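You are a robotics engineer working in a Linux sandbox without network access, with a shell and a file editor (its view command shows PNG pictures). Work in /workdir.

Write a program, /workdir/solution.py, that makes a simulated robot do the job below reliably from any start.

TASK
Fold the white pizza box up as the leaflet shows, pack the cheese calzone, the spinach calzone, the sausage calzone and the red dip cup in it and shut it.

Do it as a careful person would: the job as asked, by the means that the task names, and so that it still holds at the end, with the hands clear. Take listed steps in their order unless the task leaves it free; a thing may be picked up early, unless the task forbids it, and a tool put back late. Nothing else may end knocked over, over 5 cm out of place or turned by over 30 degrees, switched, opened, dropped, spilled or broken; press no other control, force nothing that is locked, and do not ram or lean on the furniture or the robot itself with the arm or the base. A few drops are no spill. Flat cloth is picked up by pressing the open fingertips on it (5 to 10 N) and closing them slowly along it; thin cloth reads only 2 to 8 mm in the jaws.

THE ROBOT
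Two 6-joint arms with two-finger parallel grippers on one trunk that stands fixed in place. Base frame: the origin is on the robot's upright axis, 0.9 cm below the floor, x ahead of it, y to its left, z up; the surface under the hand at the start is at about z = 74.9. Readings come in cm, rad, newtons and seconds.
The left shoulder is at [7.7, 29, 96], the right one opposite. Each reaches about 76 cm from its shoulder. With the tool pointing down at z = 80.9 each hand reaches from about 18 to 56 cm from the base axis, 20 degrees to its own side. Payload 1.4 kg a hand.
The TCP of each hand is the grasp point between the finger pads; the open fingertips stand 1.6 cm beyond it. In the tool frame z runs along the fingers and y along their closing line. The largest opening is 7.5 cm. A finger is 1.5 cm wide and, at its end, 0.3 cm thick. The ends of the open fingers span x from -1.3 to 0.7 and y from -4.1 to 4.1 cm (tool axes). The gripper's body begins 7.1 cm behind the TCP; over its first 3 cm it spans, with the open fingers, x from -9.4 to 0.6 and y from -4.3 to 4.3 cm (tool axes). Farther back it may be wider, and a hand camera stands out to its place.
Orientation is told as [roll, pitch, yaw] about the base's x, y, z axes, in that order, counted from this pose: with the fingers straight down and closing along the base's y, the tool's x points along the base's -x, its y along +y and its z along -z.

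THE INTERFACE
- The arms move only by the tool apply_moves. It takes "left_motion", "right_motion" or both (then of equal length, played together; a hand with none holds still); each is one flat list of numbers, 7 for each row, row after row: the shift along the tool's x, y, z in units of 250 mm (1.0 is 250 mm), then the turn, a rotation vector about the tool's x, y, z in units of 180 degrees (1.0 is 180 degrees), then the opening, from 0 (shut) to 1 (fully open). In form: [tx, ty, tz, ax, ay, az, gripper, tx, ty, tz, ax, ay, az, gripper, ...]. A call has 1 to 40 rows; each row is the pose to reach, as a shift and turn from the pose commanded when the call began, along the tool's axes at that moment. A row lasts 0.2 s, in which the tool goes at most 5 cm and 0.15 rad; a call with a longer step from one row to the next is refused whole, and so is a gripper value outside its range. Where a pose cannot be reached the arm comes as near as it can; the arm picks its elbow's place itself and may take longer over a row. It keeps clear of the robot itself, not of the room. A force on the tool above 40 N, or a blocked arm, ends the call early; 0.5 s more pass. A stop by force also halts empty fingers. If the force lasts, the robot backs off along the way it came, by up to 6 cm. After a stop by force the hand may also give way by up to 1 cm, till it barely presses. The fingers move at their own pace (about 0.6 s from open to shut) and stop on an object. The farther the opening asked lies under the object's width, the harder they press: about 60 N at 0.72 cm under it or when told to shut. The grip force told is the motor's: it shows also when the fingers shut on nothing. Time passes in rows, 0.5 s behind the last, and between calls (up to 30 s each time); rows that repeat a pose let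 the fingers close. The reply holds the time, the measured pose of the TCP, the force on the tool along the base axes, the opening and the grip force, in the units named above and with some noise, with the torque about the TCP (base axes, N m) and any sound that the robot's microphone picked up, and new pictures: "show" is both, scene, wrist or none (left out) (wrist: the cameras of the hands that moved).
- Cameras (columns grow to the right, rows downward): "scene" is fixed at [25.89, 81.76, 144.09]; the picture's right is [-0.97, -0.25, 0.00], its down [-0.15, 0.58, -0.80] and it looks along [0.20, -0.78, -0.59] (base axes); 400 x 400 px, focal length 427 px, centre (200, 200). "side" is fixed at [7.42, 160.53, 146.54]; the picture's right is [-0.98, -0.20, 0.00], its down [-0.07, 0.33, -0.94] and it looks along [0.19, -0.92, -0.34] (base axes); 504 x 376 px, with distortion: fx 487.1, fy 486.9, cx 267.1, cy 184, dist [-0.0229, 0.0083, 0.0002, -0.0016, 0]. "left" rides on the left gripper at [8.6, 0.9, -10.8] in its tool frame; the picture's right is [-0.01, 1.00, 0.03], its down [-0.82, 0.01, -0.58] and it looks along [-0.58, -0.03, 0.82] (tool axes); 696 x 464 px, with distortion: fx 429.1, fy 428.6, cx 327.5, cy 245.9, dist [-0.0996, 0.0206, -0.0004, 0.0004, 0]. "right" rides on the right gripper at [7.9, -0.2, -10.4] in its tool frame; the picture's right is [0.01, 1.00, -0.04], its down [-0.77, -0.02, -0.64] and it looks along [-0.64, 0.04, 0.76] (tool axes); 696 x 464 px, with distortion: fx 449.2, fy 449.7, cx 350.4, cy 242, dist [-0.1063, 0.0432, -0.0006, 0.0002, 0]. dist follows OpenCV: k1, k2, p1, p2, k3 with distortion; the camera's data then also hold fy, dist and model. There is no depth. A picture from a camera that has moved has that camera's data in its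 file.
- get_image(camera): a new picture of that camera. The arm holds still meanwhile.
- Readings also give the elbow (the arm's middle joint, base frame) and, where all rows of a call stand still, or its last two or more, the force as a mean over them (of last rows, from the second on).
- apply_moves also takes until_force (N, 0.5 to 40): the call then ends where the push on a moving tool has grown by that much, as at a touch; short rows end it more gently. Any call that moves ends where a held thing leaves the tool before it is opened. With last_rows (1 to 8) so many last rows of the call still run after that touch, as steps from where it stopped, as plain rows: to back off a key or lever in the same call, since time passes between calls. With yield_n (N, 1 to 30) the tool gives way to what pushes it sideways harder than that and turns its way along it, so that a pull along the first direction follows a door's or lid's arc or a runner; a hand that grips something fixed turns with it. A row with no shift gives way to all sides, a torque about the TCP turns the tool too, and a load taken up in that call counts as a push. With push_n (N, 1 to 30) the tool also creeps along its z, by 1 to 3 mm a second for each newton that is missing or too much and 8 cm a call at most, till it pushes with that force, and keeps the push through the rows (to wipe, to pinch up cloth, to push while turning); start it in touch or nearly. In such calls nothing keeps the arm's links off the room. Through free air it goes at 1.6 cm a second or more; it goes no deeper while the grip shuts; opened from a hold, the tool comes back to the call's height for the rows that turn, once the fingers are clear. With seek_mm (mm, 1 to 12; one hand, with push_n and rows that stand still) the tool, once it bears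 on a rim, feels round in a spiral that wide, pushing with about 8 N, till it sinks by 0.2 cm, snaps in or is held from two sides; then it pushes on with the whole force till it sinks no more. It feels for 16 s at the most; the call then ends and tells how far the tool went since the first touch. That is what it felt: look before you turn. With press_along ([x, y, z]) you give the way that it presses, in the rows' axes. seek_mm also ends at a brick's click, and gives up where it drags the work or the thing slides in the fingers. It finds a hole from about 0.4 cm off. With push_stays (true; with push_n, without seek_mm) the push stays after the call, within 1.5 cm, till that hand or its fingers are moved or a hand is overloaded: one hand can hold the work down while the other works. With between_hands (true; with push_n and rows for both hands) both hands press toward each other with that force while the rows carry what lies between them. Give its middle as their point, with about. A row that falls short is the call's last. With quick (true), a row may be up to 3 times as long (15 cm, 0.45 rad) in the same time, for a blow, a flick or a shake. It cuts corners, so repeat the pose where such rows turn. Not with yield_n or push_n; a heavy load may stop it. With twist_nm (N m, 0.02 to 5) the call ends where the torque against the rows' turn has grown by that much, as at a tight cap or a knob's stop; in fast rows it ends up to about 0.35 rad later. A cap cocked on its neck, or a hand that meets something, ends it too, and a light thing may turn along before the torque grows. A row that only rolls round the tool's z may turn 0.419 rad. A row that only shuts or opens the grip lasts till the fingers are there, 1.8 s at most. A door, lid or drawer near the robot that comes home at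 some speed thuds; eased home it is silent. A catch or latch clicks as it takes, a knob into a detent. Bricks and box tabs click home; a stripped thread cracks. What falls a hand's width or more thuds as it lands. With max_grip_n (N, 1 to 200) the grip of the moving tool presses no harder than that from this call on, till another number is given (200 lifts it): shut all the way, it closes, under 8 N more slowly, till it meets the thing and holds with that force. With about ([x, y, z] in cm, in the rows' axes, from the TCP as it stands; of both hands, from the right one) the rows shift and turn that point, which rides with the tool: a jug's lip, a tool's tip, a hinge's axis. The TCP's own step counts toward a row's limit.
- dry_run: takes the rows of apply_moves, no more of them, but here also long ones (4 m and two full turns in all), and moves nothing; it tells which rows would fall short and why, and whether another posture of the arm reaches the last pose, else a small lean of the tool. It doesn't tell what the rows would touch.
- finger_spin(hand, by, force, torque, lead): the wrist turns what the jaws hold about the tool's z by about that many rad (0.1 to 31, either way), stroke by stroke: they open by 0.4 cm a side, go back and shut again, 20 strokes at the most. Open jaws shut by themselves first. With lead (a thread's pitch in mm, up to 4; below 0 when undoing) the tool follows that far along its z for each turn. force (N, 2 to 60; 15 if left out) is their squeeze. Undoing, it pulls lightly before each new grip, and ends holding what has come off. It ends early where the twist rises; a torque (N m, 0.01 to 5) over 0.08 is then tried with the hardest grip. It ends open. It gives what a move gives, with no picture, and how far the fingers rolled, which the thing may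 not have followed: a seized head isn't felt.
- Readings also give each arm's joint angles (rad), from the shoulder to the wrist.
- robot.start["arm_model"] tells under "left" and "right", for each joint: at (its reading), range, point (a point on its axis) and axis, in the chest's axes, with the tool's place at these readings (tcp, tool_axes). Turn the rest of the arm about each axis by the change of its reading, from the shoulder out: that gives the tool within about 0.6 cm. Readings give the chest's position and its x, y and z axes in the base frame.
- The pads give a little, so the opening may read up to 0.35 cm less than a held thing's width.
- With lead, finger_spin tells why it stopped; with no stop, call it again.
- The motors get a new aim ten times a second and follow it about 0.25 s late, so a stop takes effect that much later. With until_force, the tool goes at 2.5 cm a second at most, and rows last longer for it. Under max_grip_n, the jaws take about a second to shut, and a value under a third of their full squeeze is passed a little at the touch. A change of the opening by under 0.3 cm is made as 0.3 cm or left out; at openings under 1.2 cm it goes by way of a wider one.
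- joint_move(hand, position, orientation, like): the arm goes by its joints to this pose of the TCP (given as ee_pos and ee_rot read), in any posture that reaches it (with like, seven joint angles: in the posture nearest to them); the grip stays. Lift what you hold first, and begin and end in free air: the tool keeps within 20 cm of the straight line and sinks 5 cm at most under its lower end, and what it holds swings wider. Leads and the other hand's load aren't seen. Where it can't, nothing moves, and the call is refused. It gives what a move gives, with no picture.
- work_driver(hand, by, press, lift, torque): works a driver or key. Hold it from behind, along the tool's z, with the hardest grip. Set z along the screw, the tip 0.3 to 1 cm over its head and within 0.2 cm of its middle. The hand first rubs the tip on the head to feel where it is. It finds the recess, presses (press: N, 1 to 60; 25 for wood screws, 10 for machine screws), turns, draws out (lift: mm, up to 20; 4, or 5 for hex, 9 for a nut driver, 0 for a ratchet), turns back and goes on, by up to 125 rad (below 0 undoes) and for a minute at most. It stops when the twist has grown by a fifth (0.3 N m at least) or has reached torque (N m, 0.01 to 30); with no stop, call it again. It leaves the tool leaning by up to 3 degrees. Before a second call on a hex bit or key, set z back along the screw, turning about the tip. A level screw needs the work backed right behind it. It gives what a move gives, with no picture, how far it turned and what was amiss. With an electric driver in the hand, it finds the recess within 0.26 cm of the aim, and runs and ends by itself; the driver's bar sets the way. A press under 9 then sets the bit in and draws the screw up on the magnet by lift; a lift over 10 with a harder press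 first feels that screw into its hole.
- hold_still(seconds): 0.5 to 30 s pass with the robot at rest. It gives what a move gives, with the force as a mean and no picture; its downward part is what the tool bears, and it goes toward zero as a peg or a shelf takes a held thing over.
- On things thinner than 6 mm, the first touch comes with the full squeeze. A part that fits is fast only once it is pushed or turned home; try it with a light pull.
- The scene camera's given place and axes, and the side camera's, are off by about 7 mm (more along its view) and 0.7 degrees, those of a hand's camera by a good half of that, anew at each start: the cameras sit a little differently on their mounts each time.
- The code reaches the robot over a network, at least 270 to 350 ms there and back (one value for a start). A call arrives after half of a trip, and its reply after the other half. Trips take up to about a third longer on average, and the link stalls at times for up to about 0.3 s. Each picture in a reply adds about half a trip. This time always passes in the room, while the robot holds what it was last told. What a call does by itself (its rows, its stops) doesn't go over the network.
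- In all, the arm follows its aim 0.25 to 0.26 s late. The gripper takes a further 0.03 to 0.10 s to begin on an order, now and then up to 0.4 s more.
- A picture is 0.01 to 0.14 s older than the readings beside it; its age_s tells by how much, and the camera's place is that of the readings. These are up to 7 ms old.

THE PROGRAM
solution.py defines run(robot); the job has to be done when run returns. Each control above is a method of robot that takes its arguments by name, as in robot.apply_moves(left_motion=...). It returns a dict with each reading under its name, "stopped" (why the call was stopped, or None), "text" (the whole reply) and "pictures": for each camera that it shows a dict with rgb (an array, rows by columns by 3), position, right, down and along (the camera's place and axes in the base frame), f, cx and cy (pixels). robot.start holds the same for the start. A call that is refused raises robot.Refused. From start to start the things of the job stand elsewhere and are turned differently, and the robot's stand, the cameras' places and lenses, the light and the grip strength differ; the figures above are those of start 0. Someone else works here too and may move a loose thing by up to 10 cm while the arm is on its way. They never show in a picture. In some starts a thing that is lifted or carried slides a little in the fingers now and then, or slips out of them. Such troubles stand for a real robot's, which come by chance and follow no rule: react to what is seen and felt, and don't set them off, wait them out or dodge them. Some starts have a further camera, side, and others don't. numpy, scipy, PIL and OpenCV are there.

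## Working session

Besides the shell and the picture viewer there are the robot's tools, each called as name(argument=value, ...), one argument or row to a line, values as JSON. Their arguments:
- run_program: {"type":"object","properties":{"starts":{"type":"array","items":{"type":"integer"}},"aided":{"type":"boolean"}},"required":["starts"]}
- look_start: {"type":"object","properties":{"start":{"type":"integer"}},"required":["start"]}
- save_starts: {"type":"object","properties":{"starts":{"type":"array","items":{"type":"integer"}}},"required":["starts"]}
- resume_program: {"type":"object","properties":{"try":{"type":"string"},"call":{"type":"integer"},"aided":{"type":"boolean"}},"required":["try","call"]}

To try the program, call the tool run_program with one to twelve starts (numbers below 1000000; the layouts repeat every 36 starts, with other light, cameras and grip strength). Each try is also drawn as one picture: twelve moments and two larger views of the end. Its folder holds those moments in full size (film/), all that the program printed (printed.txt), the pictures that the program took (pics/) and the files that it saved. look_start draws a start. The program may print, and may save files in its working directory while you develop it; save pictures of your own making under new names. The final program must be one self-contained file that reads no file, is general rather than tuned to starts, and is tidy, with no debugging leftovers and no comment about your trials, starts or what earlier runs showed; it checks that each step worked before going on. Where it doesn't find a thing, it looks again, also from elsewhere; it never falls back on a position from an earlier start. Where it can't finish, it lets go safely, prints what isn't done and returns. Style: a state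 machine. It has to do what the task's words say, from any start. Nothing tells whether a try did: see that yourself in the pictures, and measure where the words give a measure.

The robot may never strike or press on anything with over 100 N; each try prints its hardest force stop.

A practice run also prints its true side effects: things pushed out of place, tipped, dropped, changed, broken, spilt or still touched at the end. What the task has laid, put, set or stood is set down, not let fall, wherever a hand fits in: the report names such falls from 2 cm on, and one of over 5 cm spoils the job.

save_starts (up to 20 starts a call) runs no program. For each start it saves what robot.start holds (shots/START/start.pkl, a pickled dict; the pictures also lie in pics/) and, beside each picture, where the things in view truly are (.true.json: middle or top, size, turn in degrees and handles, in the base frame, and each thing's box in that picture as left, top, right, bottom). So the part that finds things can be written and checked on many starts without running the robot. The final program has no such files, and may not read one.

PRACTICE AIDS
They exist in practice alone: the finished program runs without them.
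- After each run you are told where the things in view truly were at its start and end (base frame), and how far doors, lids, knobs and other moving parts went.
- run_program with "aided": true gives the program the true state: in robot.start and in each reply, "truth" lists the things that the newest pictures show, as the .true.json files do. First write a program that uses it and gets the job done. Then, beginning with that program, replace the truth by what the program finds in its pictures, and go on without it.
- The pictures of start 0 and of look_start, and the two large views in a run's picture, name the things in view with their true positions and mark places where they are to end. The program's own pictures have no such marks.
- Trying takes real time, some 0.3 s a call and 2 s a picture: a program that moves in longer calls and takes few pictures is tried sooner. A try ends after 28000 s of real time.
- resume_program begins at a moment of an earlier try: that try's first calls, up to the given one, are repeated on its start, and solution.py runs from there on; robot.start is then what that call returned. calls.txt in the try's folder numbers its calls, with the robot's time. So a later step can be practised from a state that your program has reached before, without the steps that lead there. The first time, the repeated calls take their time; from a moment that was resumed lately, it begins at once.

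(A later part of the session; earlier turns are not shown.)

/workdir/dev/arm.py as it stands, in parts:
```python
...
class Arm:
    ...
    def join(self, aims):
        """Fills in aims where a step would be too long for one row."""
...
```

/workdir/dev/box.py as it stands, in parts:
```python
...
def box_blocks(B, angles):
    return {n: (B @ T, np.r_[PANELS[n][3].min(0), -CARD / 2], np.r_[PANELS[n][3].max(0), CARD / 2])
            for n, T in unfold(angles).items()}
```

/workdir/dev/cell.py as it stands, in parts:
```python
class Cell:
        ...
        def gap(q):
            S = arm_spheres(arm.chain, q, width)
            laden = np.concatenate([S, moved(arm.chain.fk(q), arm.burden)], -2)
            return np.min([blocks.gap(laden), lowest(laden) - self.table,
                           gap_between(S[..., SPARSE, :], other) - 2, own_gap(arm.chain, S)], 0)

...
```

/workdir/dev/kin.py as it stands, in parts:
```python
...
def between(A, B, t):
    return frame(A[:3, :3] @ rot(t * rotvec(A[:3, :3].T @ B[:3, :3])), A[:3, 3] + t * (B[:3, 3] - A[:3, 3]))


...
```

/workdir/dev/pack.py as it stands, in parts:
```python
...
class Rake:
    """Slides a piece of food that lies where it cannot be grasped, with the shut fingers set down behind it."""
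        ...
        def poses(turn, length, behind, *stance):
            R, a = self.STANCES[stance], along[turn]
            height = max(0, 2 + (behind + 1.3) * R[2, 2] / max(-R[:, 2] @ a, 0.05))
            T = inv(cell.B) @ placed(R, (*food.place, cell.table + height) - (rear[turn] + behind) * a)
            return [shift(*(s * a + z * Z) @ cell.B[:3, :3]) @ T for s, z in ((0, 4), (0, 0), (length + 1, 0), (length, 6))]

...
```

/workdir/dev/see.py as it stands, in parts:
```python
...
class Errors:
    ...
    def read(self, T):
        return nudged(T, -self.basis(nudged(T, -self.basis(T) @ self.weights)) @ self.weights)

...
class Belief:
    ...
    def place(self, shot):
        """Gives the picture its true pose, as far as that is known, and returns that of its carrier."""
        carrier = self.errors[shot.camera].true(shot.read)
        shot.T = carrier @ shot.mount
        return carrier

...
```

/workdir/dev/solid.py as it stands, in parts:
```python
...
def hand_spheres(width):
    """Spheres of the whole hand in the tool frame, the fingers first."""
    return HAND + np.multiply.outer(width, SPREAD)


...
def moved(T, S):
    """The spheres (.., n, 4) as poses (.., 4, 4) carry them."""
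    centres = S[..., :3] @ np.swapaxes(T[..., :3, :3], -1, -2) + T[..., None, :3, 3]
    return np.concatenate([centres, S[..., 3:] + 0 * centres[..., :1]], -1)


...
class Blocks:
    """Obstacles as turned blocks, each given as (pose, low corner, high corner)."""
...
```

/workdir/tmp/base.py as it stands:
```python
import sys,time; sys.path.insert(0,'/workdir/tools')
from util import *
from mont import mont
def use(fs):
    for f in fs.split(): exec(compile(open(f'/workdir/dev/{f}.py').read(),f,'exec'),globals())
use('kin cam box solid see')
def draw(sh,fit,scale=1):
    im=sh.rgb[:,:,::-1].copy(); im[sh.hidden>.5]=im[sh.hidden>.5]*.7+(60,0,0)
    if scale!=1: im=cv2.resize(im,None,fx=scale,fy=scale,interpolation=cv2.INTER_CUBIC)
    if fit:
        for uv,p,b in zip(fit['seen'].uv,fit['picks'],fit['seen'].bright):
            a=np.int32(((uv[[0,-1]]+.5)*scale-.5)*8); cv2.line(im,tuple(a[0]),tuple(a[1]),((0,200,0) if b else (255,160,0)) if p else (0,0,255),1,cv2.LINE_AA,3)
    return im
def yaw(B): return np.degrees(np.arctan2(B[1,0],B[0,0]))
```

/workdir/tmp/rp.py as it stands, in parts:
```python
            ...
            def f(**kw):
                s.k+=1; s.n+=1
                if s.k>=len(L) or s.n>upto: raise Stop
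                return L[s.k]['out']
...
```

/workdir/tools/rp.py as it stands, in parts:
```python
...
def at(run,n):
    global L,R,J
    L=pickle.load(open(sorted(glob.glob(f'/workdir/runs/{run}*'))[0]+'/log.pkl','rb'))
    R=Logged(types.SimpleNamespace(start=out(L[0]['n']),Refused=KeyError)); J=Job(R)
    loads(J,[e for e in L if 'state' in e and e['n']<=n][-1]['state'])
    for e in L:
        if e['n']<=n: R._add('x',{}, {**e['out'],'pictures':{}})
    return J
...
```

```bash
cd /workdir && cat tools/fz.py; python3 tools/fz.py 092; python3 tools/fz.py 090; ./ln 092 'ShutLid' 170
```

```text
"""flap middle (y,z in box frame) and angles along each ShutLid's end"""
import pickle,glob,sys,re,numpy as np
for d in sorted(glob.glob(f'/workdir/runs/{sys.argv[1]}*')):
    if not any('ShutLid' in l for l in open(d+'/notes.txt')): continue
    L=pickle.load(open(d+'/log.pkl','rb'))
    for line in [l for l in open(d+'/notes.txt') if 'ShutLid' in l]:
        m=re.match(r'\[(\d+)\] (\d+) ShutLid lid (\S+ \S+)',line); out=[]
        for e in L:
            if not int(m[2])<e['n']<=int(m[1]): continue
            T={t['name'].replace('white pizza box',''):t for t in e['out'].get('truth',[])}; tg=e['tag'].split('<')
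            if ' lid' not in T or '' not in T or e['call']!='apply_moves': continue
            z=T[' lid']['centre'][2]-T['']['centre'][2]
            if z<8: out.append(f"{(tg+['',''])[1][:2]}{z:.1f}/{T[' lid']['now']:.0f}")
        print(d.split('start')[-1],' '.join(out))
361 pa1.0/-3 ge1.0/-3 to1.0/-3 to1.0/-3 nu1.0/-3 ge1.0/-3 fo7.2/83 tu6.7/85 fo6.0/89 tu5.4/92 fo5.0/93 fo5.0/91 fo5.0/91 wo5.0/91 fo5.0/94 ri5.0/94 ri5.0/94 pa5.0/94 vi5.0/94 pa5.0/94 vi5.0/94
376 pa0.9/-4 to0.9/-4 to0.9/-4 nu0.9/-4 ge0.9/-4 fo7.9/74 fo6.4/87 tu6.4/87 fo5.0/94 fo5.0/94 fo5.0/93 wo5.0/93 fo5.0/94 ri5.0/94 ri5.0/94 pa5.0/94 vi5.0/94 pa5.0/94 vi5.0/94
381 pa1.5/-3 ge1.5/-3 ge1.5/-3 ge1.5/-3 fo6.3/88 tu5.8/90 fo5.0/91 fo5.0/91 fo5.0/91 wo5.0/91 fo5.0/94 ri5.0/94 ri5.0/94 pa5.0/94 vi5.0/94 vi5.0/94
387 pa1.7/-3 ge1.7/-3 ge1.7/-3 ge1.7/-3 fo7.0/83 tu6.6/85 fo5.4/91 tu5.3/92 fo5.5/91 fo5.0/92 fo5.0/92 wo5.0/92 fo5.6/91 ri5.6/91 ri5.6/91 pa5.6/91 vi5.6/91 vi5.6/91
387 ap5.6/91 ge5.6/91 ge5.6/91 ge5.6/91 wo5.6/91 wo5.6/91 fo5.6/91 fe5.6/91 tu5.6/91 tu5.6/91 fo5.6/91 tu5.6/91 fo5.6/91 tu5.6/91 fo5.0/91 fo5.0/91 fo5.0/91 wo5.0/91 fo5.9/89 ri5.9/89 ri5.9/89 pa5.9/89 vi5.9/89 vi5.9/89
387 ap5.9/89 ge5.9/89 ge5.9/89 ge5.9/89 wo5.9/89 wo5.9/89 fo5.9/89 fe5.9/89 tu5.9/89 fo5.9/89 tu5.9/89 fo5.9/89 tu5.9/89 fo5.0/93 fo5.0/91 fo5.0/91 wo5.0/91 fo5.9/89 ri5.9/89 ri5.9/89 pa5.9/89 vi5.9/89 vi5.9/89
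389 pa0.9/-4 ge0.8/-4 fo7.5/77 tu7.9/75 tu7.9/79 fo6.0/88 tu6.0/88 fo5.4/89 fo5.4/89 fo5.3/89 wo5.0/91
389 ap5.4/92 ge5.4/92 ge5.4/92 ge5.4/92 ge5.4/92 wo5.4/92 wo5.4/92 fo5.4/92 fe5.5/91 tu5.5/91 tu5.5/91 fo5.5/91 tu5.5/91 fo5.0/94 tu5.0/94 fo5.0/91 fo5.0/91 fo5.0/91 wo5.0/91 fo5.3/92 ri5.3/92 ri5.3/92 pa5.3/92 vi5.3/92 pa5.3/92 vi5.3/92
391 pa0.8/-4 to0.8/-4 to0.8/-4 ge0.8/-4 fo7.5/77 tu7.7/76 tu7.9/79 fo6.1/88 tu6.1/88 fo5.0/91 fo5.0/91 fo5.0/91 wo5.0/91 fo5.0/94 ri5.0/94 ri5.0/94 pa5.0/94 vi5.0/94 pa5.0/94 vi5.0/94
392 pa0.8/-4 ap0.8/-4 ho0.8/-4 pr0.8/-4 pr0.8/-4 ge0.8/-4 to0.8/-4 to0.8/-4 nu0.8/-4 ge0.8/-4 tu7.8/75 tu7.6/80 fo6.5/86 tu5.8/90 fo4.9/92 fo4.9/91 fo4.9/91 wo4.9/91 fo5.0/94 ri5.0/94 ri5.0/94 pa5.0/94 vi5.0/94 pa5.0/94 vi5.0/94
394 nu0.9/-4 ge0.9/-4 fo6.3/87 tu6.3/87 fo5.4/89 fo5.4/89 fo5.4/89 wo5.0/91
395 pa0.8/-4 ge0.8/-4 ge0.8/-4 to0.8/-4 to0.8/-4 nu0.8/-4 ge0.8/-4 fo7.8/75 fo7.2/82 tu6.8/84 fo6.2/87 tu5.5/91 fo5.5/90 fo5.5/88 fo5.5/88 wo5.4/88 fo5.9/89 ri5.9/89 ri5.9/89 pa5.9/89 vi5.9/89 pa5.9/89 vi5.9/89
395 pa5.9/89 ap5.9/89 ge5.9/89 ge5.9/89 ge5.9/89 wo5.9/89 wo5.9/89 fo5.9/89 fe5.9/89 tu5.9/89 tu5.9/89 tu5.9/89 fo5.9/89 tu5.9/89 tu5.9/89 fo5.9/89 tu5.9/89 fo5.4/91 fo5.5/88 fo5.5/88 wo5.4/89 fo5.9/89 ri5.9/89 ri5.9/89 pa5.9/89 vi5.9/89 pa5.9/89 vi5.9/89
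395 pa5.9/89 ap5.9/89 ge5.9/89 ge5.9/89 ge5.9/89 wo5.9/89 wo5.9/89 fo5.9/89 fe5.9/89 tu5.9/89 fo5.9/89 tu5.9/89 tu5.9/89 fo5.7/90 tu5.7/90 fo5.4/90 fo5.4/90 fo5.4/89 wo5.4/89 fo5.6/90 ri5.6/90 ri5.6/90 pa5.6/90 vi5.6/90 pa5.6/90 vi5.6/90
360 pa0.9/-4 ge0.9/-4 ge0.9/-4 ge0.9/-4 to0.9/-4 to0.9/-4 nu0.9/-4 ge0.9/-4 fo7.9/75 fo7.7/78 tu7.0/84 fo6.7/85 tu5.9/89 fo4.9/94 fo4.9/94 fo4.9/91 wo4.9/91 fo4.9/94 ri4.9/94 pa4.9/94 vi4.9/94 vi4.9/94
373 pa1.2/-4 ge1.2/-4 fo7.7/80 tu7.2/83 fo6.4/87 tu5.6/91 fo5.0/94 fo5.0/93 fo5.0/91 wo5.0/91 fo5.5/91 ri5.5/91 pa5.5/91 vi5.5/91 vi5.5/91
373 pa5.5/91 ap5.5/91 ge5.5/91 ge5.5/91 ge5.5/91 ge5.5/91 ge5.5/91 wo5.5/91 wo5.5/91 fo5.5/91 wo5.5/91 fo5.5/91 wo5.5/91 tu5.5/91 fo5.5/91 tu5.5/91 fo5.0/93 fo5.0/91 fo5.0/91 wo5.0/92 fo5.2/93 ri5.2/93 pa5.2/93 vi5.2/93 vi5.2/93
373 ap5.2/93 ge5.2/93 ge5.2/93 ge5.2/93 ge5.2/93 ge5.2/93 wo5.2/93 wo5.2/93 fo5.2/93 wo5.2/93 fo5.2/93 wo5.2/93 wo5.2/93 tu5.2/93 fo5.2/93 tu5.2/93 fo5.0/91 fo5.0/91 fo5.0/91 wo5.0/91 fo5.5/91 ri5.5/91 pa5.5/91 vi5.5/91 vi5.5/91
373 pa5.5/91 ap5.5/91 ge5.5/91 ge5.5/91 ge5.5/91 ge5.5/91 ge5.5/91 wo5.5/91 wo5.5/91 fo5.5/91 wo5.5/91 fo5.5/91 wo5.5/91 tu5.5/91 fo5.5/91 tu5.5/91 fo5.0/94 fo5.0/91 fo5.0/91 wo5.0/91 fo5.3/92 ri5.3/92 pa5.3/92 vi5.3/92 vi5.3/92
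377 pa1.6/-0 ge1.6/-0 ge1.6/-0 fo7.4/81 tu7.1/83 fo6.5/86 tu5.9/89 fo5.0/94 fo5.0/91 fo5.0/91 wo5.0/91 fo5.1/93 ri5.1/93 pa5.1/93 vi5.1/93 vi5.1/93
377 pa5.1/93 ap5.1/93 ge5.1/93 ge5.1/93 ge5.1/93 wo5.1/93 wo5.1/93 fo5.1/93 wo5.1/93 wo5.1/93 fo5.1/93 wo5.1/93 tu5.1/93 fo5.1/93 tu5.1/93 fo5.0/94 tu5.0/94 fo5.0/94 fo5.0/91 fo5.0/91 wo5.0/91 fo5.5/91 ri5.5/91 pa5.5/91 vi5.5/91 vi5.5/91
377 pa5.5/91 ap5.5/91 ge5.5/91 ge5.5/91 ge5.5/91 wo5.5/91 wo5.5/91 fo5.5/91 wo5.5/91 fo5.5/91 tu5.5/91 fo5.5/91 tu5.5/91 fo5.4/92 tu5.4/92 fo5.0/94 fo5.0/91 fo5.0/91 wo5.0/91 fo5.1/94 ri5.1/94 pa5.1/94 vi5.1/94 vi5.1/94
377 pa5.1/94 ap5.1/94 ge5.1/94 ge5.1/94 ge5.1/94 wo5.1/94 wo5.1/94 fo5.1/94 wo5.1/94 fo5.1/94 tu5.1/94 fo5.1/94 tu5.1/94 fo5.0/91 fo5.0/91 fo5.0/91 wo5.0/91 fo5.5/91 ri5.5/91 pa5.5/91 vi5.5/91 vi5.5/91
377 pa5.5/91 ap5.5/91 ge5.5/91 ge5.5/91 ge5.5/91 ge5.5/91 wo5.5/91 wo5.5/91 fo5.5/91 wo5.5/91 wo5.5/91 fo5.5/91 wo5.5/91 tu5.5/91 fo5.5/91 tu5.5/91 fo5.0/91 fo5.0/91 fo5.0/91 wo5.0/91 fo5.1/94 ri5.1/94 pa5.1/94 vi5.1/94 vi5.1/94
378 pa1.0/-3 ge1.0/-3 fo7.6/80 tu7.3/82 fo6.9/84 tu6.4/86 fo4.9/93 fo4.9/93 fo4.9/93 wo4.9/93 fo5.1/93 ri5.1/93 pa5.1/93 vi5.1/93 vi5.1/93
380 pa0.9/-4 ge0.9/-4 to0.9/-4 to0.9/-4 nu0.9/-4 ge0.9/-4 tu7.6/77 fo7.5/79 tu7.2/82 fo6.8/84 tu5.9/89 fo4.9/93 fo4.9/93 fo4.9/93 wo4.9/94 fo4.9/94 ri4.9/94 pa4.9/94 vi4.9/94 vi4.9/94
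382 to0.9/-4 to0.9/-4 ge0.7/-4 tu7.7/80 fo7.4/82 tu7.0/83 fo6.6/84 tu5.4/91 fo5.0/93 fo5.0/93 fo5.0/91 wo5.0/91 fo5.4/92 ri5.4/92 pa5.4/92 vi5.4/92 vi5.4/92
382 ap5.4/92 ge5.4/92 ge5.4/92 ge5.4/92 ge5.4/92 wo5.4/92 wo5.4/92 fo5.4/92 wo5.4/92 fo5.4/92 wo5.4/92 wo5.4/92 tu5.4/92 fo5.4/92 tu5.4/92 fo5.0/91 fo5.0/91 fo5.0/91 wo5.0/91 fo5.0/94 ri5.0/94 pa5.0/94 vi5.0/94 vi5.0/94
383 pa0.9/-4 ge0.2/-4 ge0.3/-4 to0.3/-4 to0.3/-4 nu0.3/-4 ge0.2/-4
384 pa0.8/-4 ge0.8/-4 to0.8/-4 to0.8/-4 nu0.8/-4 ge0.7/-4 tu7.8/76 fo7.5/80 tu7.3/82 fo7.1/83 tu7.1/83 fo6.9/84 tu5.7/90 fo5.0/94 fo5.0/94 fo5.0/91 wo5.0/91 fo5.0/94 ri5.0/94 pa5.0/94 vi5.0/94 vi5.0/94
385 pa2.2/12 ge2.2/12 ge2.2/12 ge2.2/12 fo7.8/120 wo7.8/120 fo6.7/125 wo6.7/125 wo6.7/125 tu6.7/125 fo6.7/125 tu6.7/125 fo6.7/125 tu6.6/125 fo6.6/125 tu6.6/124 fo6.6/124 tu6.6/124 fo6.6/124 tu6.6/124 fo6.6/124 tu6.5/124 fo6.5/124 tu6.5/124 fo6.5/124 fo6.8/126 tu7.2/125
385 fo7.1/124 wo7.1/124 wo7.1/124 fo6.6/125 wo6.6/125 wo6.6/125 tu6.6/125 fo6.6/125 tu6.5/125 fo6.5/124 tu6.5/124 fo6.5/124 tu6.5/124 fo6.5/124 tu6.5/124 fo6.5/124 tu6.5/123 fo6.5/123 tu6.5/123 fo6.5/124 tu6.4/124 fo6.4/124 fo6.9/125 tu6.9/125 fo6.9/125 gi6.9/125 ri6.9/125 pa6.9/125 vi6.9/125 vi6.9/125
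385 pa6.9/125 ap7.0/125
385 fo7.9/120 wo7.9/120 wo7.9/120 fo6.9/125 wo6.8/126 wo6.8/126 tu6.8/126 fo6.7/126 tu6.6/126 fo6.5/126 tu6.5/126 fo6.5/126 tu6.4/126 fo6.4/126 tu6.4/126 fo6.3/126 tu6.3/126 fo6.3/126 tu6.3/126 fo6.3/126 tu6.3/126 fo6.3/126 fo7.2/124 tu7.2/124
386 pa0.9/-4 ge0.9/-4 ge0.5/-4 tu7.5/81 fo6.4/87 tu6.3/87 fo5.4/90 fo5.3/89 fo5.3/89 wo4.9/91 fo4.9/94 ri4.9/94 pa4.9/94 vi4.9/94 vi4.9/94
== 092_start361
[565] 524 ShutLid lid r(20,-1,0,11.5) l(-20,1) v0.76 ^94 back=88(87) lid=94(94) flap=86(75) w+=90(90) w-=99(97) be+=90(98) be-=91(97) | 42.6 11.4 179 e0.2,-0.1,-0
== 092_start366
== 092_start368
== 092_start376
[608] 569 ShutLid lid r(0,-1,0,11.5) l(-10,1) v0.91 ^94 back=88(87) lid=94(94) flap=86(65) w+=90(94) w-=92(90) be+=90(98) be-=91(99) | 39.5 7.5 177 e1.0,-0.1,1
== 092_start381
[722] 683 ShutLid lid r(0,-1,0,11.5) l(-10,1) v0.90 ^94 back=88(87) lid=94(94) flap=86(73) w+=90(91) w-=94(96) be+=90(98) be-=90(98) | 39.7 4.3 178 e-0.6,0.3,-0
== 092_start387
[663] 624 ShutLid lid l(0,1,0,11.5) r(10,-1) v0.91 ^92 back=88(87) lid=91(92) flap=89(73) w+=98(97) w-=90(90) be+=89(89) be-=90(96) | 40.6 -4.3 2 e-0.1,-0.2,-1
[691] 663 ShutLid lid l(-10,1,0,10) r(-10,-1) v0.81 ^91 back=87(86) lid=89(90) flap=90(76) w+=98(97) w-=90(90) be+=89(87) be-=89(99) | 40.5 -4.2 1 e-0.0,-0.2,-0
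[718] 691 ShutLid lid l(-10,1,-4,13) r(30,-1) v0.74 ^93 back=87(87) lid=89(90) flap=90(76) w+=98(97) w-=90(90) be+=89(86) be-=89(99) | 40.5 -4.3 1 e-0.0,-0.1,-0
== 092_start389
[606] 575 ShutLid lid r(30,-1,-4,13) l(-10,1) v0.78 ^91 back=90(90) lid=91(74) flap=89(70) w+=89(91) w-=98(100) be+=91(90) be-=90(89) | 45.2 15.5 176 e1.0,-0.9,-2
[649] 620 ShutLid lid r(30,-1,0,10) l(-10,1) v0.69 ^94 back=88(87) lid=92(93) flap=88(68) w+=89(90) w-=98(100) be+=90(100) be-=90(99) | 46.8 15.2 174 e0.0,-0.4,0
== 092_start390
== 092_start391
[703] 663 ShutLid lid r(30,-1,-4,13) l(-20,1) v0.77 ^94 back=88(87) lid=94(94) flap=86(73) w+=89(89) w-=88(89) be+=90(99) be-=90(97) | 45.9 16.0 176 e1.1,-0.2,-1
== 092_start392
[793] 755 ShutLid lid r(30,-1,0,11.5) l(-20,1) v0.77 ^94 back=88(86) lid=94(94) flap=86(68) w+=90(89) w-=96(98) be+=90(96) be-=90(98) | 46.1 15.3 179 e0.4,0.0,1
== 092_start394
[702] 672 ShutLid lid r(30,-1,0,11.5) l(-10,1) v0.83 ^91 back=90(90) lid=91(74) flap=89(71) w+=91(92) w-=99(100) be+=89(91) be-=88(88) | 40.6 15.5 190 e-0.0,-0.7,2
== 092_start395
[619] 577 ShutLid lid r(10,-1,0,11.5) l(-10,1) v0.89 ^91 back=88(86) lid=89(90) flap=90(75) w+=89(89) w-=99(100) be+=89(96) be-=92(97) | 41.9 7.7 179 e0.3,-0.4,-1
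[650] 619 ShutLid lid r(0,-1,-4,10) l(-10,1) v0.81 ^91 back=87(87) lid=89(90) flap=90(75) w+=89(89) w-=99(100) be+=89(99) be-=90(99) | 41.9 7.8 179 e0.3,-0.4,-1
[679] 650 ShutLid lid r(30,-1,4,13) l(-30,1) v0.70 ^90 back=88(87) lid=90(91) flap=89(73) w+=89(89) w-=99(100) be+=89(100) be-=90(100) | 42.7 8.4 180 e0.3,-0.4,-1
```

```bash
cd /workdir && python3 tools/lg.py 092_start389 575 607 cheese spinach sausage red | sed -n '1p;$p;20,32p' | cut -c1-200; ./ln 092_start389 'Carry' 170;  ./ln 090_start386 'Carry|ShutLid' 170; ./ln 092_start394 'Carry' 170
```

```text
575 r go<view 4.8,34.0,22.2 F -3,-1,1 w0.0 g40 box -0.1,-0.0 -0  3.8,5.6,1.2/-2/0 4.9,-4.3,1.2/-95/0 -4.9,2.7,1.2/86/0 -5.1,-5.7,1.4/148/0 
595 l line<feel_wall -0.8,-11.1,3.9 F -5,-5,-2 w0.0 g41 box -0.5,-0.1 1  3.7,5.5,1.2/-1/0 4.9,-4.3,1.2/-94/0 -4.9,2.5,1.2/87/0 -5.0,-5.9,1.4/150/0 
596 l line<tuck -0.4,-14.9,7.5 F 0,1,-3 w0.0 g41 box -0.5,-0.1 1  3.7,5.5,1.2/-1/0 4.9,-4.3,1.2/-94/0 -4.9,2.5,1.2/87/0 -5.0,-5.9,1.4/150/0 
598 r line<follow 4.1,-1.6,8.9 F 4,8,-0 w0.0 g40 box -0.5,-0.1 1  3.7,5.5,1.2/-1/0 4.9,-4.3,1.2/-94/0 -4.9,2.5,1.2/87/0 -5.0,-5.9,1.4/150/0 
599 r settle<tuck 3.4,-2.0,9.7 F 0,0,-2 w0.0 g41 box -0.5,-0.1 1  3.7,5.5,1.2/-1/0 4.9,-4.3,1.2/-94/0 -4.9,2.5,1.2/87/0 -5.0,-5.9,1.4/150/0 
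600 l line<tuck -0.4,-8.4,7.7 F -6,-5,-1 w0.0 g41 box -0.5,0.1 -0  3.7,5.6,1.2/-1/0 5.0,-4.3,1.2/-95/0 -5.0,2.6,1.2/87/0 -5.0,-5.9,1.4/150/0 
601 r line<follow 3.9,-1.6,7.1 F 2,4,2 w0.0 g40 box -0.5,1.0 -0  3.7,5.5,1.2/-2/0 5.0,-4.4,1.2/-94/0 -5.0,2.5,1.2/87/0 -5.0,-6.1,1.4/149/0 
602 l line<tuck -0.5,-15.2,6.9 F 5,3,1 w0.0 g41 box -0.5,1.0 -0  3.7,5.5,1.2/-2/0 5.0,-4.4,1.2/-94/0 -5.0,2.5,1.2/87/0 -5.0,-6.1,1.4/149/0 
603 r line<follow 4.1,-1.7,6.2 F 4,10,7 w0.0 g41 box -0.5,1.0 -0  3.7,5.5,1.2/-2/0 5.0,-4.4,1.1/-94/1 -5.0,2.5,1.2/87/0 -5.0,-6.1,1.4/149/0 
604 r line<follow 3.5,-2.8,6.2 F 3,8,7 w0.0 g41 box -1.0,0.1 -2  3.8,5.4,1.2/-4/0 5.0,-4.3,1.1/-96/1 -5.0,2.5,1.2/84/0 -5.1,-6.0,1.4/147/0 
605 r line<follow 3.5,-2.7,6.1 F 1,0,13 w0.0 g40 box -1.0,0.1 -2  3.8,5.4,1.2/-4/0 5.0,-4.3,1.0/-96/2 -5.0,2.5,1.2/84/0 -5.1,-6.0,1.4/147/0 
606 r bear<work 3.4,-3.1,6.0 F -1,-4,0 w0.0 g0 box -1.0,0.1 -2  3.8,5.4,1.2/-4/0 5.0,-4.1,1.1/-95/0 -5.0,2.5,1.2/84/0 -5.1,-6.1,1.4/147/0 stopped in row 22 (right hand): the force on the tool passed i
607 l bear<release -0.4,-15.1,6.9 F 2,3,1 w0.0 g41 box 0.0,0.0 -0  3.8,5.4,1.2/-4/0 5.0,-4.1,1.2/-95/0 -5.0,2.5,1.2/84/0 -5.1,-6.1,1.4/147/0 
607 l bear<release -0.4,-15.1,6.9 F 2,3,1 w0.0 g41 box 0.0,0.0 -0  3.8,5.4,1.2/-4/0 5.0,-4.1,1.2/-95/0 -5.0,2.5,1.2/84/0 -5.1,-6.1,1.4/147/0 
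== 092_start389
[40] 19 Carry calzone [47. 28.] l(0,0,0,0,0,0) v0.75 to [  1.9 -40.8]-174 w4.9 d[ 0.1 -0.   0.1] seen [  1.5 -40.9] 0.4 true [  1.8 -40.5   0.9] 0
[462] 446 Carry calzone [48. 42.] l(0,0,-5,0,0,4) v0.87 to [3.1 5.5]180 w4.83 d[-0. -0. -0.] seen [3.2 5.7] 0.5 true [3.8 5.5 1.2] 0
[485] 462 Carry calzone [ 58. -41.] r(0,-7,-40,0,0,4) v0.50 to [-5.1  3.3]-90 w4.87 d[-0.  0. -0.] seen [-5.2  2.6] 0.3 true [-4.9  2.7  1.2] 0
[503] 485 Carry calzone [68. 28.] l(0,-7,-45,0,0,2) v0.48 to [ 5.1 -3.1]90 w4.79 d[-0.3  0.  -0.1] seen [ 4.6 -4.2] 0.6 true [ 4.9 -4.3  1.2] 0
[510] 503 Carry cup [ 43. -43.] r(340,0,0,0,0,21) v0.70 to [ 0. 25.]-90 seen [-2.8 57.7] 0.3 true [-2.8 57.8  1.1] 0
[527] 510 Carry cup [ 44. -43.] r(40,0,5,0,0,3) v0.59 to [ 0. 21.]90 w5.46 d[-0.1 -0.   0.2] seen [ 0.1 21. ] 0.2 true [ 0.3 21.1  1.4] 0
[534] 527 Carry cup [43. -6.] l(260,0,-30,0,0,11) v0.87 to [-5.2 -5.6]-30 seen [-0.  20.9] 0.3 true [ 0.3 21.1  1.4] 0
[552] 534 Carry cup [43. -6.] l(260,0,-35,0,0,11) v0.70 to [-5.2 -5.6]-30 w5.42 d[0.  0.1 0.2] seen [-5.1 -5.4] 0.5 true [-5.1 -5.7  1.4] 0
== 090_start386
[433] 417 Carry calzone [39. 39.] l(0,7,0,0,0,4) v0.79 to [3.1 5.5]180 w4.83 d[-0.1 -0.   0.1] seen [3.  5.3] 0.2 true [3.4 5.6 1.1] 0
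[441] 433 Carry calzone [53. 42.] l(180,0,-10,0,0,3) v0.81 to [ 5.1 -3.1]-90 seen [ -8.7 -28.3] 0.3 true [ -8.1 -27.    0.8] 0
[467] 453 Carry calzone [52. 41.] l(180,0,-10,0,0,3) v0.81 to [ 5.1 -3.1]-90 w4.79 d[-0.2 -0.   0.1] seen [ 5.1 -2.3] 0.4 true [ 5.  -3.9  1.1] 0
[483] 467 Carry cup [ 38. -39.] r(320,0,0,0,0,21) v0.70 to [ 0. 25.]-90 w5.39 d[-0.1  0.1 -0.1] seen [ 0.1 24.6] 0.2 true [ 0.5 24.4  1.4] 0
[500] 483 Carry cup [41. -9.] l(320,0,-25,0,0,18) v0.88 to [-5.2  6.2]180 w5.46 d[-0.   0.   0.1] seen [-5.2  5.8] 0.3 true [-4.9  5.1  1.4] 0
[524] 509 Carry calzone [ 60. -45.] r(0,0,-35,0,0,9) v0.56 to [ 0. 21.]-90 w4.78 d[-0.1 -0.   0. ] seen [ 0.3 20.6] 0.3 true [ 0.4 20.3  1.1] 0
[539] 524 Carry calzone [41. -5.] l(180,0,-15,0,0,0) v0.73 to [-3.1 -5. ]0 w4.71 d[-0.1 -0.   0.1] seen [-3.9 -5.3] 0.6 true [-3.3 -5.5  1.1] 0
[587] 554 ShutLid lid r(30,-1,0,11.5) l(-10,1) v0.83 ^94 back=88(87) lid=94(95) flap=86(69) w+=89(94) w-=99(101) be+=90(97) be-=90(87) | 43.5 14.0 179 e-0.3,-0.5,-1
== 092_start394
[99] 79 Carry calzone [36. 34.] l(180,0,0,0,0,1) v0.85 to [ 28.2 -31.4]45 w4.9 d[-0.   0.  -0.1] seen [ 28.2 -31.5] 0.3 true [ 28.3 -31.5   0.9] 0
[480] 463 Carry calzone [42. 45.] l(180,0,-5,0,0,6) v0.73 to [-5.1  3.3]-90 w4.9 d[0.1 0.  0.1] seen [-5.   3.5] 0.4 true [-4.8  3.1  1.2] 0
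[497] 480 Carry cup [ 33. -43.] r(260,0,-15,0,0,35) v0.65 to [5.2 6.2]-30 w5.42 d[-0.  -0.1 -0.1] seen [5.1 6.1] 0.2 true [5.2 6.1 1.5] 0
[501] 497 Carry calzone [ 53. -47.] r(180,0,-20,0,0,3) v0.62 to [ 0. 21.]90 seen [-12.4  60.8] 2.0 true [-18.4  59.9   0.9] 0
[517] 501 Carry calzone [ 60. -45.] r(180,-7,-45,0,0,1) v0.03 to [ 0. 21.]30 w4.84 d[ 0.1 -0.   0. ] seen [ 0.3 21. ] 0.3 true [ 0.  21.2  1.2] 0
[527] 517 Carry calzone [44. -6.] l(180,-7,-30,0,0,3) v0.69 to [ 5.1 -3.1]-90 seen [-1.  20.8] 1.0 true [-0.  20.2  1.2] 0
[548] 539 Carry calzone [44. -5.] l(180,-7,-30,0,0,3) v0.69 to [ 5.1 -3.1]-90 seen [-1.1 19.7] 0.9 true [ 0.1 19.8  1.2] 0
[569] 560 Carry calzone [44. -5.] l(180,-7,-25,0,0,3) v0.69 to [ 5.1 -3.1]-90 seen [-0.6 19.5] 0.4 true [ 0.2 19.4  1.2] 0
[597] 581 Carry calzone [44. -4.] l(180,0,-25,0,0,3) v0.71 to [ 5.1 -3.1]-90 w4.59 d[-0.1 -0.   0.1] seen [ 5.3 -4.2] 0.4 true [ 5.  -4.2  1.2] 0
[622] 605 Carry calzone [48. 38.] l(0,0,-5,0,0,1) v0.77 to [-3.1 -5. ]180 w4.72 d[0. 0. 0.] seen [ -0.6 -23.2] 0.4 true [-11.  -21.2   0.9] 0
[653] 633 Carry calzone [47. 38.] l(0,0,-5,0,0,1) v0.77 to [-3.1 -5. ]180 w4.74 d[0.1 0.  0.1] seen [-3.4 -4.9] 0.4 true [-2.9 -5.   1.2] 0
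```

```bash
cd /workdir && python3 - <<'P'
import re,glob,numpy as np,collections
D=collections.defaultdict(list)
for d in sorted(glob.glob('runs/08[5-9]_*')+glob.glob('runs/09*_*')):
    try: lines=open(d+'/notes.txt').read().split('\n')
    except: continue
    for l in lines:
        m=re.search(r'Carry calzone .*? ([lr])\((.*?)\) v.* to \[(.*?)\](-?\d+) w.* seen \[(.*?)\].* true \[(.*?)\]',l)
        if m:
            t,s,u=[np.array(m[k].split(),float)[:2] for k in (3,5,6)]
            if np.abs(t).max()<7 and np.linalg.norm(t-u)<4: D[tuple(t)].append((d[-3:],m[1],m[2],int(m[4]),*(u-t).round(1),*(s-t).round(1)))
for k,v in D.items():
    a=np.array([x[4:] for x in v]); print(k,len(v),'true',a[:,:2].mean(0).round(2),a[:,:2].std(0).round(2),'seen',a[:,2:].mean(0).round(2),'seen-true sd',(a[:,2:]-a[:,:2]).std(0).round(2))
    print('   ',' '.join(f"{x[1]}{x[3]}/{x[2].split(',')[2]}:{x[4]},{x[5]}" for x in v))
P
```

```text
(np.float64(5.1), np.float64(-3.1)) 49 true [-0.09 -0.25] [0.21 0.41] seen [-0.09 -0.15] seen-true sd [0.33 0.42]
    l-90/15:-0.3,-0.3 r-90/-40:-0.2,-0.8 l-90/20:-0.5,-0.3 l90/-35:-0.4,-0.7 l90/-10:-0.3,0.5 r90/-45:-0.6,0.6 l90/0:0.4,0.1 l90/0:-0.1,-0.6 r90/-45:0.0,0.2 l90/-5:0.0,0.2 l90/0:0.0,0.0 l90/-30:0.0,-0.5 l90/20:-0.4,-0.3 l90/-35:0.0,0.1 l90/0:0.0,0.0 r90/-25:0.0,-0.8 l90/-30:0.0,-0.3 r90/-40:0.5,-0.2 r-90/-30:-0.1,0.0 l-90/0:-0.1,-0.5 l-90/-15:0.0,-0.7 l-90/25:0.2,0.3 l-90/0:-0.2,-0.1 r90/-30:0.2,-0.2 l-90/15:-0.4,-0.1 l-90/0:-0.1,-0.2 l-90/0:0.1,-0.2 l90/-5:0.0,0.3 r90/-40:0.2,-0.3 l-90/-35:-0.4,-0.7 r90/-30:0.2,0.3 l90/-30:-0.1,-0.4 l-90/10:-0.1,-0.1 l90/0:-0.1,-0.5 r90/-30:0.1,0.5 l-90/-15:0.0,-0.3 l-90/-25:-0.2,-0.7 l-90/-15:-0.2,-0.1 l-90/-25:-0.1,-0.7 l-90/-10:-0.1,-0.8 l90/-25:-0.2,-0.1 l90/-10:-0.2,0.1 l90/-25:-0.3,-0.8 r90/-20:-0.1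,-0.6 l90/-45:-0.2,-1.2 l90/-30:0.0,0.0 r-90/-45:0.1,-0.2 l-90/-25:-0.1,-1.1 l90/-30:-0.2,-0.2
(np.float64(3.1), np.float64(5.5)) 34 true [0.29 0.07] [0.38 0.27] seen [0.04 0.04] seen-true sd [0.31 0.19]
    r0/-30:0.2,0.0 l180/0:0.3,0.0 l180/0:-0.1,0.3 r0/-20:0.6,0.9 r180/-25:0.1,0.1 l180/0:-0.1,0.5 l180/-15:0.4,0.0 l180/0:0.6,0.2 l180/-45:0.6,0.2 l0/0:0.7,0.2 r180/-20:0.8,0.3 l0/0:0.5,-0.1 l180/-35:-0.9,0.1 l180/0:0.3,-0.1 r0/-30:0.3,-0.6 l180/-5:0.4,0.0 l0/0:0.3,0.6 l180/0:-0.3,0.1 l180/0:0.4,0.4 l180/-30:-0.2,0.0 l180/-5:0.5,-0.2 l180/0:0.5,-0.2 l180/-5:0.6,0.1 l180/-5:0.8,0.0 l0/-15:0.6,0.0 l180/-5:0.1,-0.1 l180/0:0.3,0.1 l180/0:0.6,-0.4 r180/-30:0.4,0.1 l180/-5:0.1,-0.3 r0/-25:-0.7,0.1 l180/-5:0.7,0.0 l0/0:0.2,0.0 l180/-5:0.4,0.1
(np.float64(-3.1), np.float64(-5.0)) 34 true [ 0.08 -0.05] [0.35 0.23] seen [-0.23  0.02] seen-true sd [0.4  0.23]
    l180/-40:-0.1,0.0 l180/-10:0.6,0.0 l180/-5:-0.4,0.1 l0/-5:0.6,0.1 l180/-25:-0.5,0.0 l180/-15:-0.4,-0.3 l180/-30:0.2,-0.7 l180/-25:-0.2,0.1 l180/-5:0.0,0.1 l0/-5:0.5,-0.3 l180/-25:0.1,-0.4 l180/-15:0.3,0.3 l180/-30:-0.6,0.0 l180/-25:0.3,0.3 l180/-25:0.2,0.3 l0/-15:0.1,0.1 l180/-20:0.1,0.1 l0/-30:0.1,0.0 l0/-5:0.3,-0.2 l180/-15:-0.2,-0.1 l0/-5:0.2,0.0 l180/-20:1.0,-0.4 l180/-15:0.2,0.1 l0/-20:-0.2,-0.1 l0/-15:0.1,0.1 l0/-5:-0.2,0.0 l0/-20:0.2,-0.3 l0/-15:-0.2,-0.5 l180/-5:0.3,0.1 l180/-10:0.1,-0.1 l0/-10:0.3,-0.3 r0/-10:-0.6,0.1 l180/-25:0.4,0.1 l180/-5:0.2,0.0
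(np.float64(-5.1), np.float64(3.3)) 30 true [ 0.07 -0.25] [0.19 0.43] seen [-0.03 -0.13] seen-true sd [0.2  0.45]
    l-90/-5:0.2,-1.0 l-90/-5:0.0,-0.5 r-90/-40:-0.1,0.5 r-90/-40:0.4,0.2 l90/-20:-0.3,-0.1 r-90/-40:0.1,-0.5 l-90/-10:-0.1,-0.1 r90/0:-0.1,-0.3 l-90/-5:0.2,-0.3 l-90/-10:0.1,-0.4 r-90/-40:0.3,0.4 r90/-40:0.2,0.0 l-90/-5:-0.1,-0.4 l-90/-10:-0.1,-1.5 r-90/-40:0.0,-0.1 l-90/-5:0.1,-0.4 l90/-15:-0.2,-0.4 r-90/-35:0.0,-0.4 r90/-40:0.2,0.2 l-90/0:0.0,0.2 l90/-15:-0.1,-0.5 l-90/-5:0.2,-0.3 r-90/-40:0.3,0.0 l90/-15:-0.2,-0.1 l-90/-5:0.0,-1.0 l-90/20:-0.1,0.4 r-90/-40:0.2,-0.6 l-90/-5:0.4,-0.3 l-90/-5:0.3,-0.2 l-90/-5:0.3,0.1
(np.float64(0.0), np.float64(3.0)) 5 true [ 0.02 -0.22] [0.25 0.17] seen [-0.02  0.2 ] seen-true sd [0.34 0.21]
    l120/-30:-0.1,0.0 l150/-30:-0.2,-0.5 l-90/0:-0.0,-0.1 l90/0:-0.1,-0.3 l120/-25:0.5,-0.2
```

```bash
cd /workdir && ./ln 092_start394 'Rake|FAULT|RECOVER|hover' 190; python3 tools/lg.py 092_start394 597 606 cheese spinach sausage | cut -c1-200; cat tools/rp.py; cat dev/solid.py
```

```text
== 092_start394
[86]   hover calzone  shown 1.00 off 0.11 score 0.93
[468]   hover calzone  shown 1.00 off 0.25 score 0.92
[484]   hover cup  shown 1.00 off 0.29 score 0.65
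[500]   hover calzone MISS shown 0.97 off 5.79 score 0.73
[504]   hover calzone  shown 0.32 None
[521]   hover calzone  shown 0.91 off 0.30 score 0.78
[527] FAULT PACK left arm: stopped in row 9 (left hand): the held thing left the tool; the commanded pose is now the measured o
[539] RECOVER [45.3 15.4 74.1] 176 ([44.4, 15.2, 74.2], 176.0) inland 20.3 ca[65. 33.] ca[50. 12.] ca[44. -5.] cu[40. 10.]
[542]   hover calzone  shown 0.93 off 0.74 score 0.79
[548] FAULT PACK left arm: stopped in row 8 (left hand): the held thing left the tool; the commanded pose is now the measured o
[560] RECOVER [45.3 15.3 74.2] 176 ([44.4, 15.2, 74.2], 176.0) inland 20.3 ca[65. 33.] ca[50. 12.] ca[44. -5.] cu[40.  9.]
[563]   hover calzone  shown 0.92 off 0.05 score 0.81
[569] FAULT PACK left arm: stopped in row 8 (left hand): the held thing left the tool; the commanded pose is now the measured o
[581] RECOVER [45.3 15.3 74.2] 176 ([44.4, 15.2, 74.2], 176.0) inland 20.3 ca[65. 33.] ca[50. 12.] ca[44. -4.] cu[40.  9.]
[584]   hover calzone  shown 0.98 off 0.16 score 0.80
[600]   hover calzone  shown 0.95 off 0.38 score 0.90
[605] 597 Rake spi [65. 33.] l(160,17,1.5,30,180,270) v1.46 true [64. 32.] 82.0 [47. 38.] 91.0
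[609]   hover calzone  shown 1.00 off 0.21 score 0.88
[622] FAULT PACK the box has moved
[633] RECOVER [40.7 15.3 74.2] 190 ([40.0, 15.2, 74.2], -170.0) inland 15.7 ca[47. 38.] ca[47. 13.] ca[35. 18.] cu[37.  8.]
[639]   hover calzone  shown 1.00 off 0.32 score 0.87
[702] FAULT SHUT right arm: stopped in row 5 (right hand): the force on the tool passed its limit at 55 N (the readings are fro
[716] RECOVER [41.5 14.8 74.2] 192 ([40.6, 14.8, 74.2], -168.0) inland 16.6 ca[42. 20.] ca[47. 13.] ca[35. 16.] cu[38.  7.] flap=88(71) be+=90(102) be-=88(101)
597 l go<view 3.9,-5.4,15.9 F 1,1,-2 w0.0 g39 box 0.0,0.0 -0  5.0,-4.2,1.2/83/0 -18.1,-18.6,0.9/82/0 -4.9,3.0,1.2/87/0 
598 l go<view -10.4,-14.8,15.6 F 6,-1,-0 w0.0 g39 box 0.0,0.0 -0  5.0,-4.2,1.2/83/0 -18.1,-18.6,0.9/82/0 -4.9,3.0,1.2/87/0 
599 l go<carry -22.0,-18.6,3.7 F 10,1,1 w0.0 g40 box 0.0,0.0 -0  5.0,-4.2,1.2/83/0 -18.1,-18.6,0.9/82/0 -4.9,3.0,1.2/87/0 
601 l line<carry -21.7,-18.5,-0.3 F -1,-0,2 w0.0 g40 box 0.0,0.0 -0  5.0,-4.2,1.2/83/0 -18.1,-18.6,0.9/82/0 -4.9,3.0,1.2/87/0 
602 l bear<carry -21.6,-18.4,-0.5 F 3,2,8 w0.0 g40 box 0.0,0.0 -0  5.0,-4.2,1.2/83/0 -18.1,-18.6,0.9/82/0 -4.9,3.0,1.2/87/0 
603 l line<nudge -4.7,-23.3,-0.3 F -5,1,-0 w0.0 g40 box 4.4,0.3 14  5.1,-4.1,1.2/97/0 -11.0,-21.1,0.9/91/0 -4.9,3.1,1.2/100/0 
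604 l line<rise -5.8,-23.1,5.8 F 1,0,-3 w0.0 g39 box 4.4,0.3 14  5.1,-4.1,1.2/97/0 -11.0,-21.1,0.9/91/0 -4.9,3.1,1.2/100/0 
605 l go<view -0.7,-24.9,22.3 F 4,5,-2 w0.0 g40 box 4.4,0.3 14  5.1,-4.1,1.2/97/0 -11.0,-21.1,0.9/91/0 -4.9,3.1,1.2/100/0 
606 l go<carry -1.5,-18.8,9.0 F 0,1,3 w7.47 g0 box 0.0,0.0 0  5.1,-4.1,1.2/97/0 -11.0,-21.1,0.9/91/0 -4.9,3.1,1.2/100/0 
"""replay helpers: J=at(RUN,n) gives the job with the state saved at or before n; shots(n) pictures of call n"""
import pickle,glob,sys,types
for m in 'head kin cam box solid see things arm cell plan folds lid pack job dev'.split(): exec(open(f'/workdir/dev/{m}.py').read())
def out(n):
    o=dict(L[n-L[0]['n']]['out']) if L[1]['n']==L[0]['n']+1 else dict(next(e for e in L if e['n']==n)['out'])
    o['pictures']={c:{**p,'rgb':cv2.imdecode(p['png'],1)[:,:,::-1].copy()} for c,p in o['pictures'].items()}; return o
def at(run,n):
    global L,R,J
    L=pickle.load(open(sorted(glob.glob(f'/workdir/runs/{run}*'))[0]+'/log.pkl','rb'))
    R=Logged(types.SimpleNamespace(start=out(L[0]['n']),Refused=KeyError)); J=Job(R)
    loads(J,[e for e in L if 'state' in e and e['n']<=n][-1]['state'])
    for e in L:
        if e['n']<=n: R._add('x',{}, {**e['out'],'pictures':{}})
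    return J
def shots(n): J.cell.take(out(n)); return J.cell.fresh
def draw(shot,fit):
    im=shot.rgb[:,:,::-1].copy()
    for uv,p in zip(fit['seen'].uv,fit['picks']):
        for q in uv[::2]: cv2.circle(im,tuple(int(round(v)) for v in q),1,(0,200,0) if p else (0,0,255),-1)
    return im
def _finger():
    """Spheres (x, y outward from the pad, z, radius) that fill one finger."""
    S = []
    for z, back, thick in ((1.3, -0.4, 0.3), (0.8, -0.8, 0.34), (0.1, -1.3, 0.45), (-0.8, -2.2, 0.65), (-1.9, -3.3, 0.9),
                           (-3.2, -4.9, 1.3), (-4.6, -7.5, 1.7), (-6.0, -9.4, 2.2)):
        r = thick / 2
        S += [(x, r, z, r) for x in np.linspace(0.7 - r, back + r, int((0.7 - back) / (1.4 * thick)) + 2)]
    return np.array(S)


FINGER = _finger()
PALM = np.array([(-4.4, 0, z, 3.0) for z in (-11.0, -13.5, -16.0, -18.5)]
                + [(x, y, -8.1, 1.2) for x in (-8.3, -5.7, -3.1, -0.5) for y in (-3.3, -1.1, 1.1, 3.3)]
                + [(x, 0, -12.3, 0.7) for x in (0.0, 2.0, 4.0, 6.0)] + [(8.8, 0, -11.6, 2.0), (-8.3, 0, -10, 1.5)])
HAND = np.vstack([FINGER, FINGER * (1, -1, 1, 1), PALM])
SPREAD = np.outer(np.repeat([0.5, -0.5, 0], [len(FINGER), len(FINGER), len(PALM)]), (0, 1, 0, 0))


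def hand_spheres(width):
    """Spheres of the whole hand in the tool frame, the fingers first."""
    return HAND + np.multiply.outer(width, SPREAD)


def finger_spheres(width):
    return hand_spheres(width)[:2 * len(FINGER)]


def moved(T, S):
    """The spheres (.., n, 4) as poses (.., 4, 4) carry them."""
    centres = S[..., :3] @ np.swapaxes(T[..., :3, :3], -1, -2) + T[..., None, :3, 3]
    return np.concatenate([centres, S[..., 3:] + 0 * centres[..., :1]], -1)


def lowest(S):
    return (S[..., 2] - S[..., 3]).min(-1)


def arm_spheres(chain, q, width):
    """Spheres (.., n, 4) of the hand, the upper arm, the forearm and the wrist, in the base frame."""
    P, A, T = chain.joints(q)
    shoulder, elbow, pitch, wrist = (P[..., k:k + 1, :] for k in range(1, 5))
    across, up = A[..., 1:2, :], -A[..., 4:5, :]
    knee = elbow + 0.057 * (pitch - elbow) - 0.231 * np.cross(across, pitch - elbow)
    t = np.linspace(0, 1, 7)[:, None]
    centres = np.concatenate([shoulder + t[1:] * (elbow - shoulder), knee + t * (pitch - knee),
                              wrist + 6.5 * up, pitch + 3.0 * up + 0.3 * (wrist - pitch)], -2)
    radii = np.r_[[4.5] * 5, 7.0, 5.5, [3.6] * 5, 4.0, 4.0, 3.3][:, None] + 0 * centres[..., :1]
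    return np.concatenate([moved(T, hand_spheres(width)), np.concatenate([centres, radii], -1)], -2)


def own_gap(chain, S):
    """How far the hand, among an arm's spheres, stays from the shoulder, and its camera from the arm."""
    shoulder = np.linalg.norm(S[..., :-15, :3] - chain.base, axis=-1) - S[..., :-15, 3] - 8.3
    camera = np.linalg.norm(S[..., -17:-16, :3] - S[..., -15:-3, :3], axis=-1) - S[..., -15:-3, 3] - 2
    return np.minimum(shoulder.min(-1), camera.min(-1))


# Among an arm's spheres: all but the fingertips, and a thinned set that still marks its whole outline.
BULK = np.r_[HAND[:, 2] < -2.5, np.ones(15, bool)]
SPARSE = np.r_[0:2 * len(FINGER):13, 2 * len(FINGER):len(BULK)]


def gap_between(A, B):
    """Least distance of the spheres A (.., n, 4) from the spheres B (m, 4)."""
    d = (cdist(A[..., :3].reshape(-1, 3), B[:, :3]) - B[:, 3]).min(1)
    return (d.reshape(A.shape[:-1]) - A[..., 3]).min(-1)


class Blocks:
    """Obstacles as turned blocks, each given as (pose, low corner, high corner)."""

    def __init__(self, blocks):
        self.R = np.array([T[:3, :3] for T, _, _ in blocks])
        self.middle = np.array([apply(T, np.add(a, b) / 2) for T, a, b in blocks])
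        self.half = np.array([np.subtract(b, a) / 2 for _, a, b in blocks])

    def gap(self, S):
        """Least distance of the spheres (.., n, 4) from the blocks."""
        P, least = S[..., :3].reshape(-1, 3), np.inf
        for R, middle, half in zip(self.R, self.middle, self.half):
            d = np.abs((P - middle) @ R) - half
            out = np.maximum(d, 0)
            deep = np.minimum(np.maximum(np.maximum(d[:, 0], d[:, 1]), d[:, 2]), 0)
            least = np.minimum(least, np.sqrt(np.einsum("ij,ij->i", out, out)) + deep)
        return (least.reshape(S.shape[:-1]) - S[..., 3]).min(-1)


TRUNK = [(np.eye(4), (-8, -45, 79), (19.5, 45, 88.3)), (np.eye(4), (-8, -7, 0), (8, 7, 81)),
         (np.eye(4), (-3, -3, 80), (3, 3, 200))]
```

```bash
cd /workdir && export OMP_NUM_THREADS=1 && python3 - <<'P'
exec(open('/workdir/tools/rp.py').read())
J=at('092_start394',597); c=J.cell
food=max(c.food,key=lambda f:f.place[0])
import time; t=time.time(); r=Rake(c,food); print(time.time()-t, r.choice.key)
A,B=r.choice.poses[1:3]
bl=Blocks([b for n,b in box_blocks(np.eye(4),c.ang).items() if b[0][2,2]<0.999])
for t in np.linspace(0,1,11): print(round(t,1), bl.gap(moved(between(A,B,t),hand_spheres(0))).round(2))
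P
```

```text
1.1896514892578125 (160, 17, 1.5, 30, 180, 270)
0.0 3.38
0.1 1.75
0.2 0.37
0.3 -0.05
0.4 0.03
0.5 0.34
0.6 0.81
0.7 1.27
0.8 1.7
0.9 2.16
1.0 2.62
```

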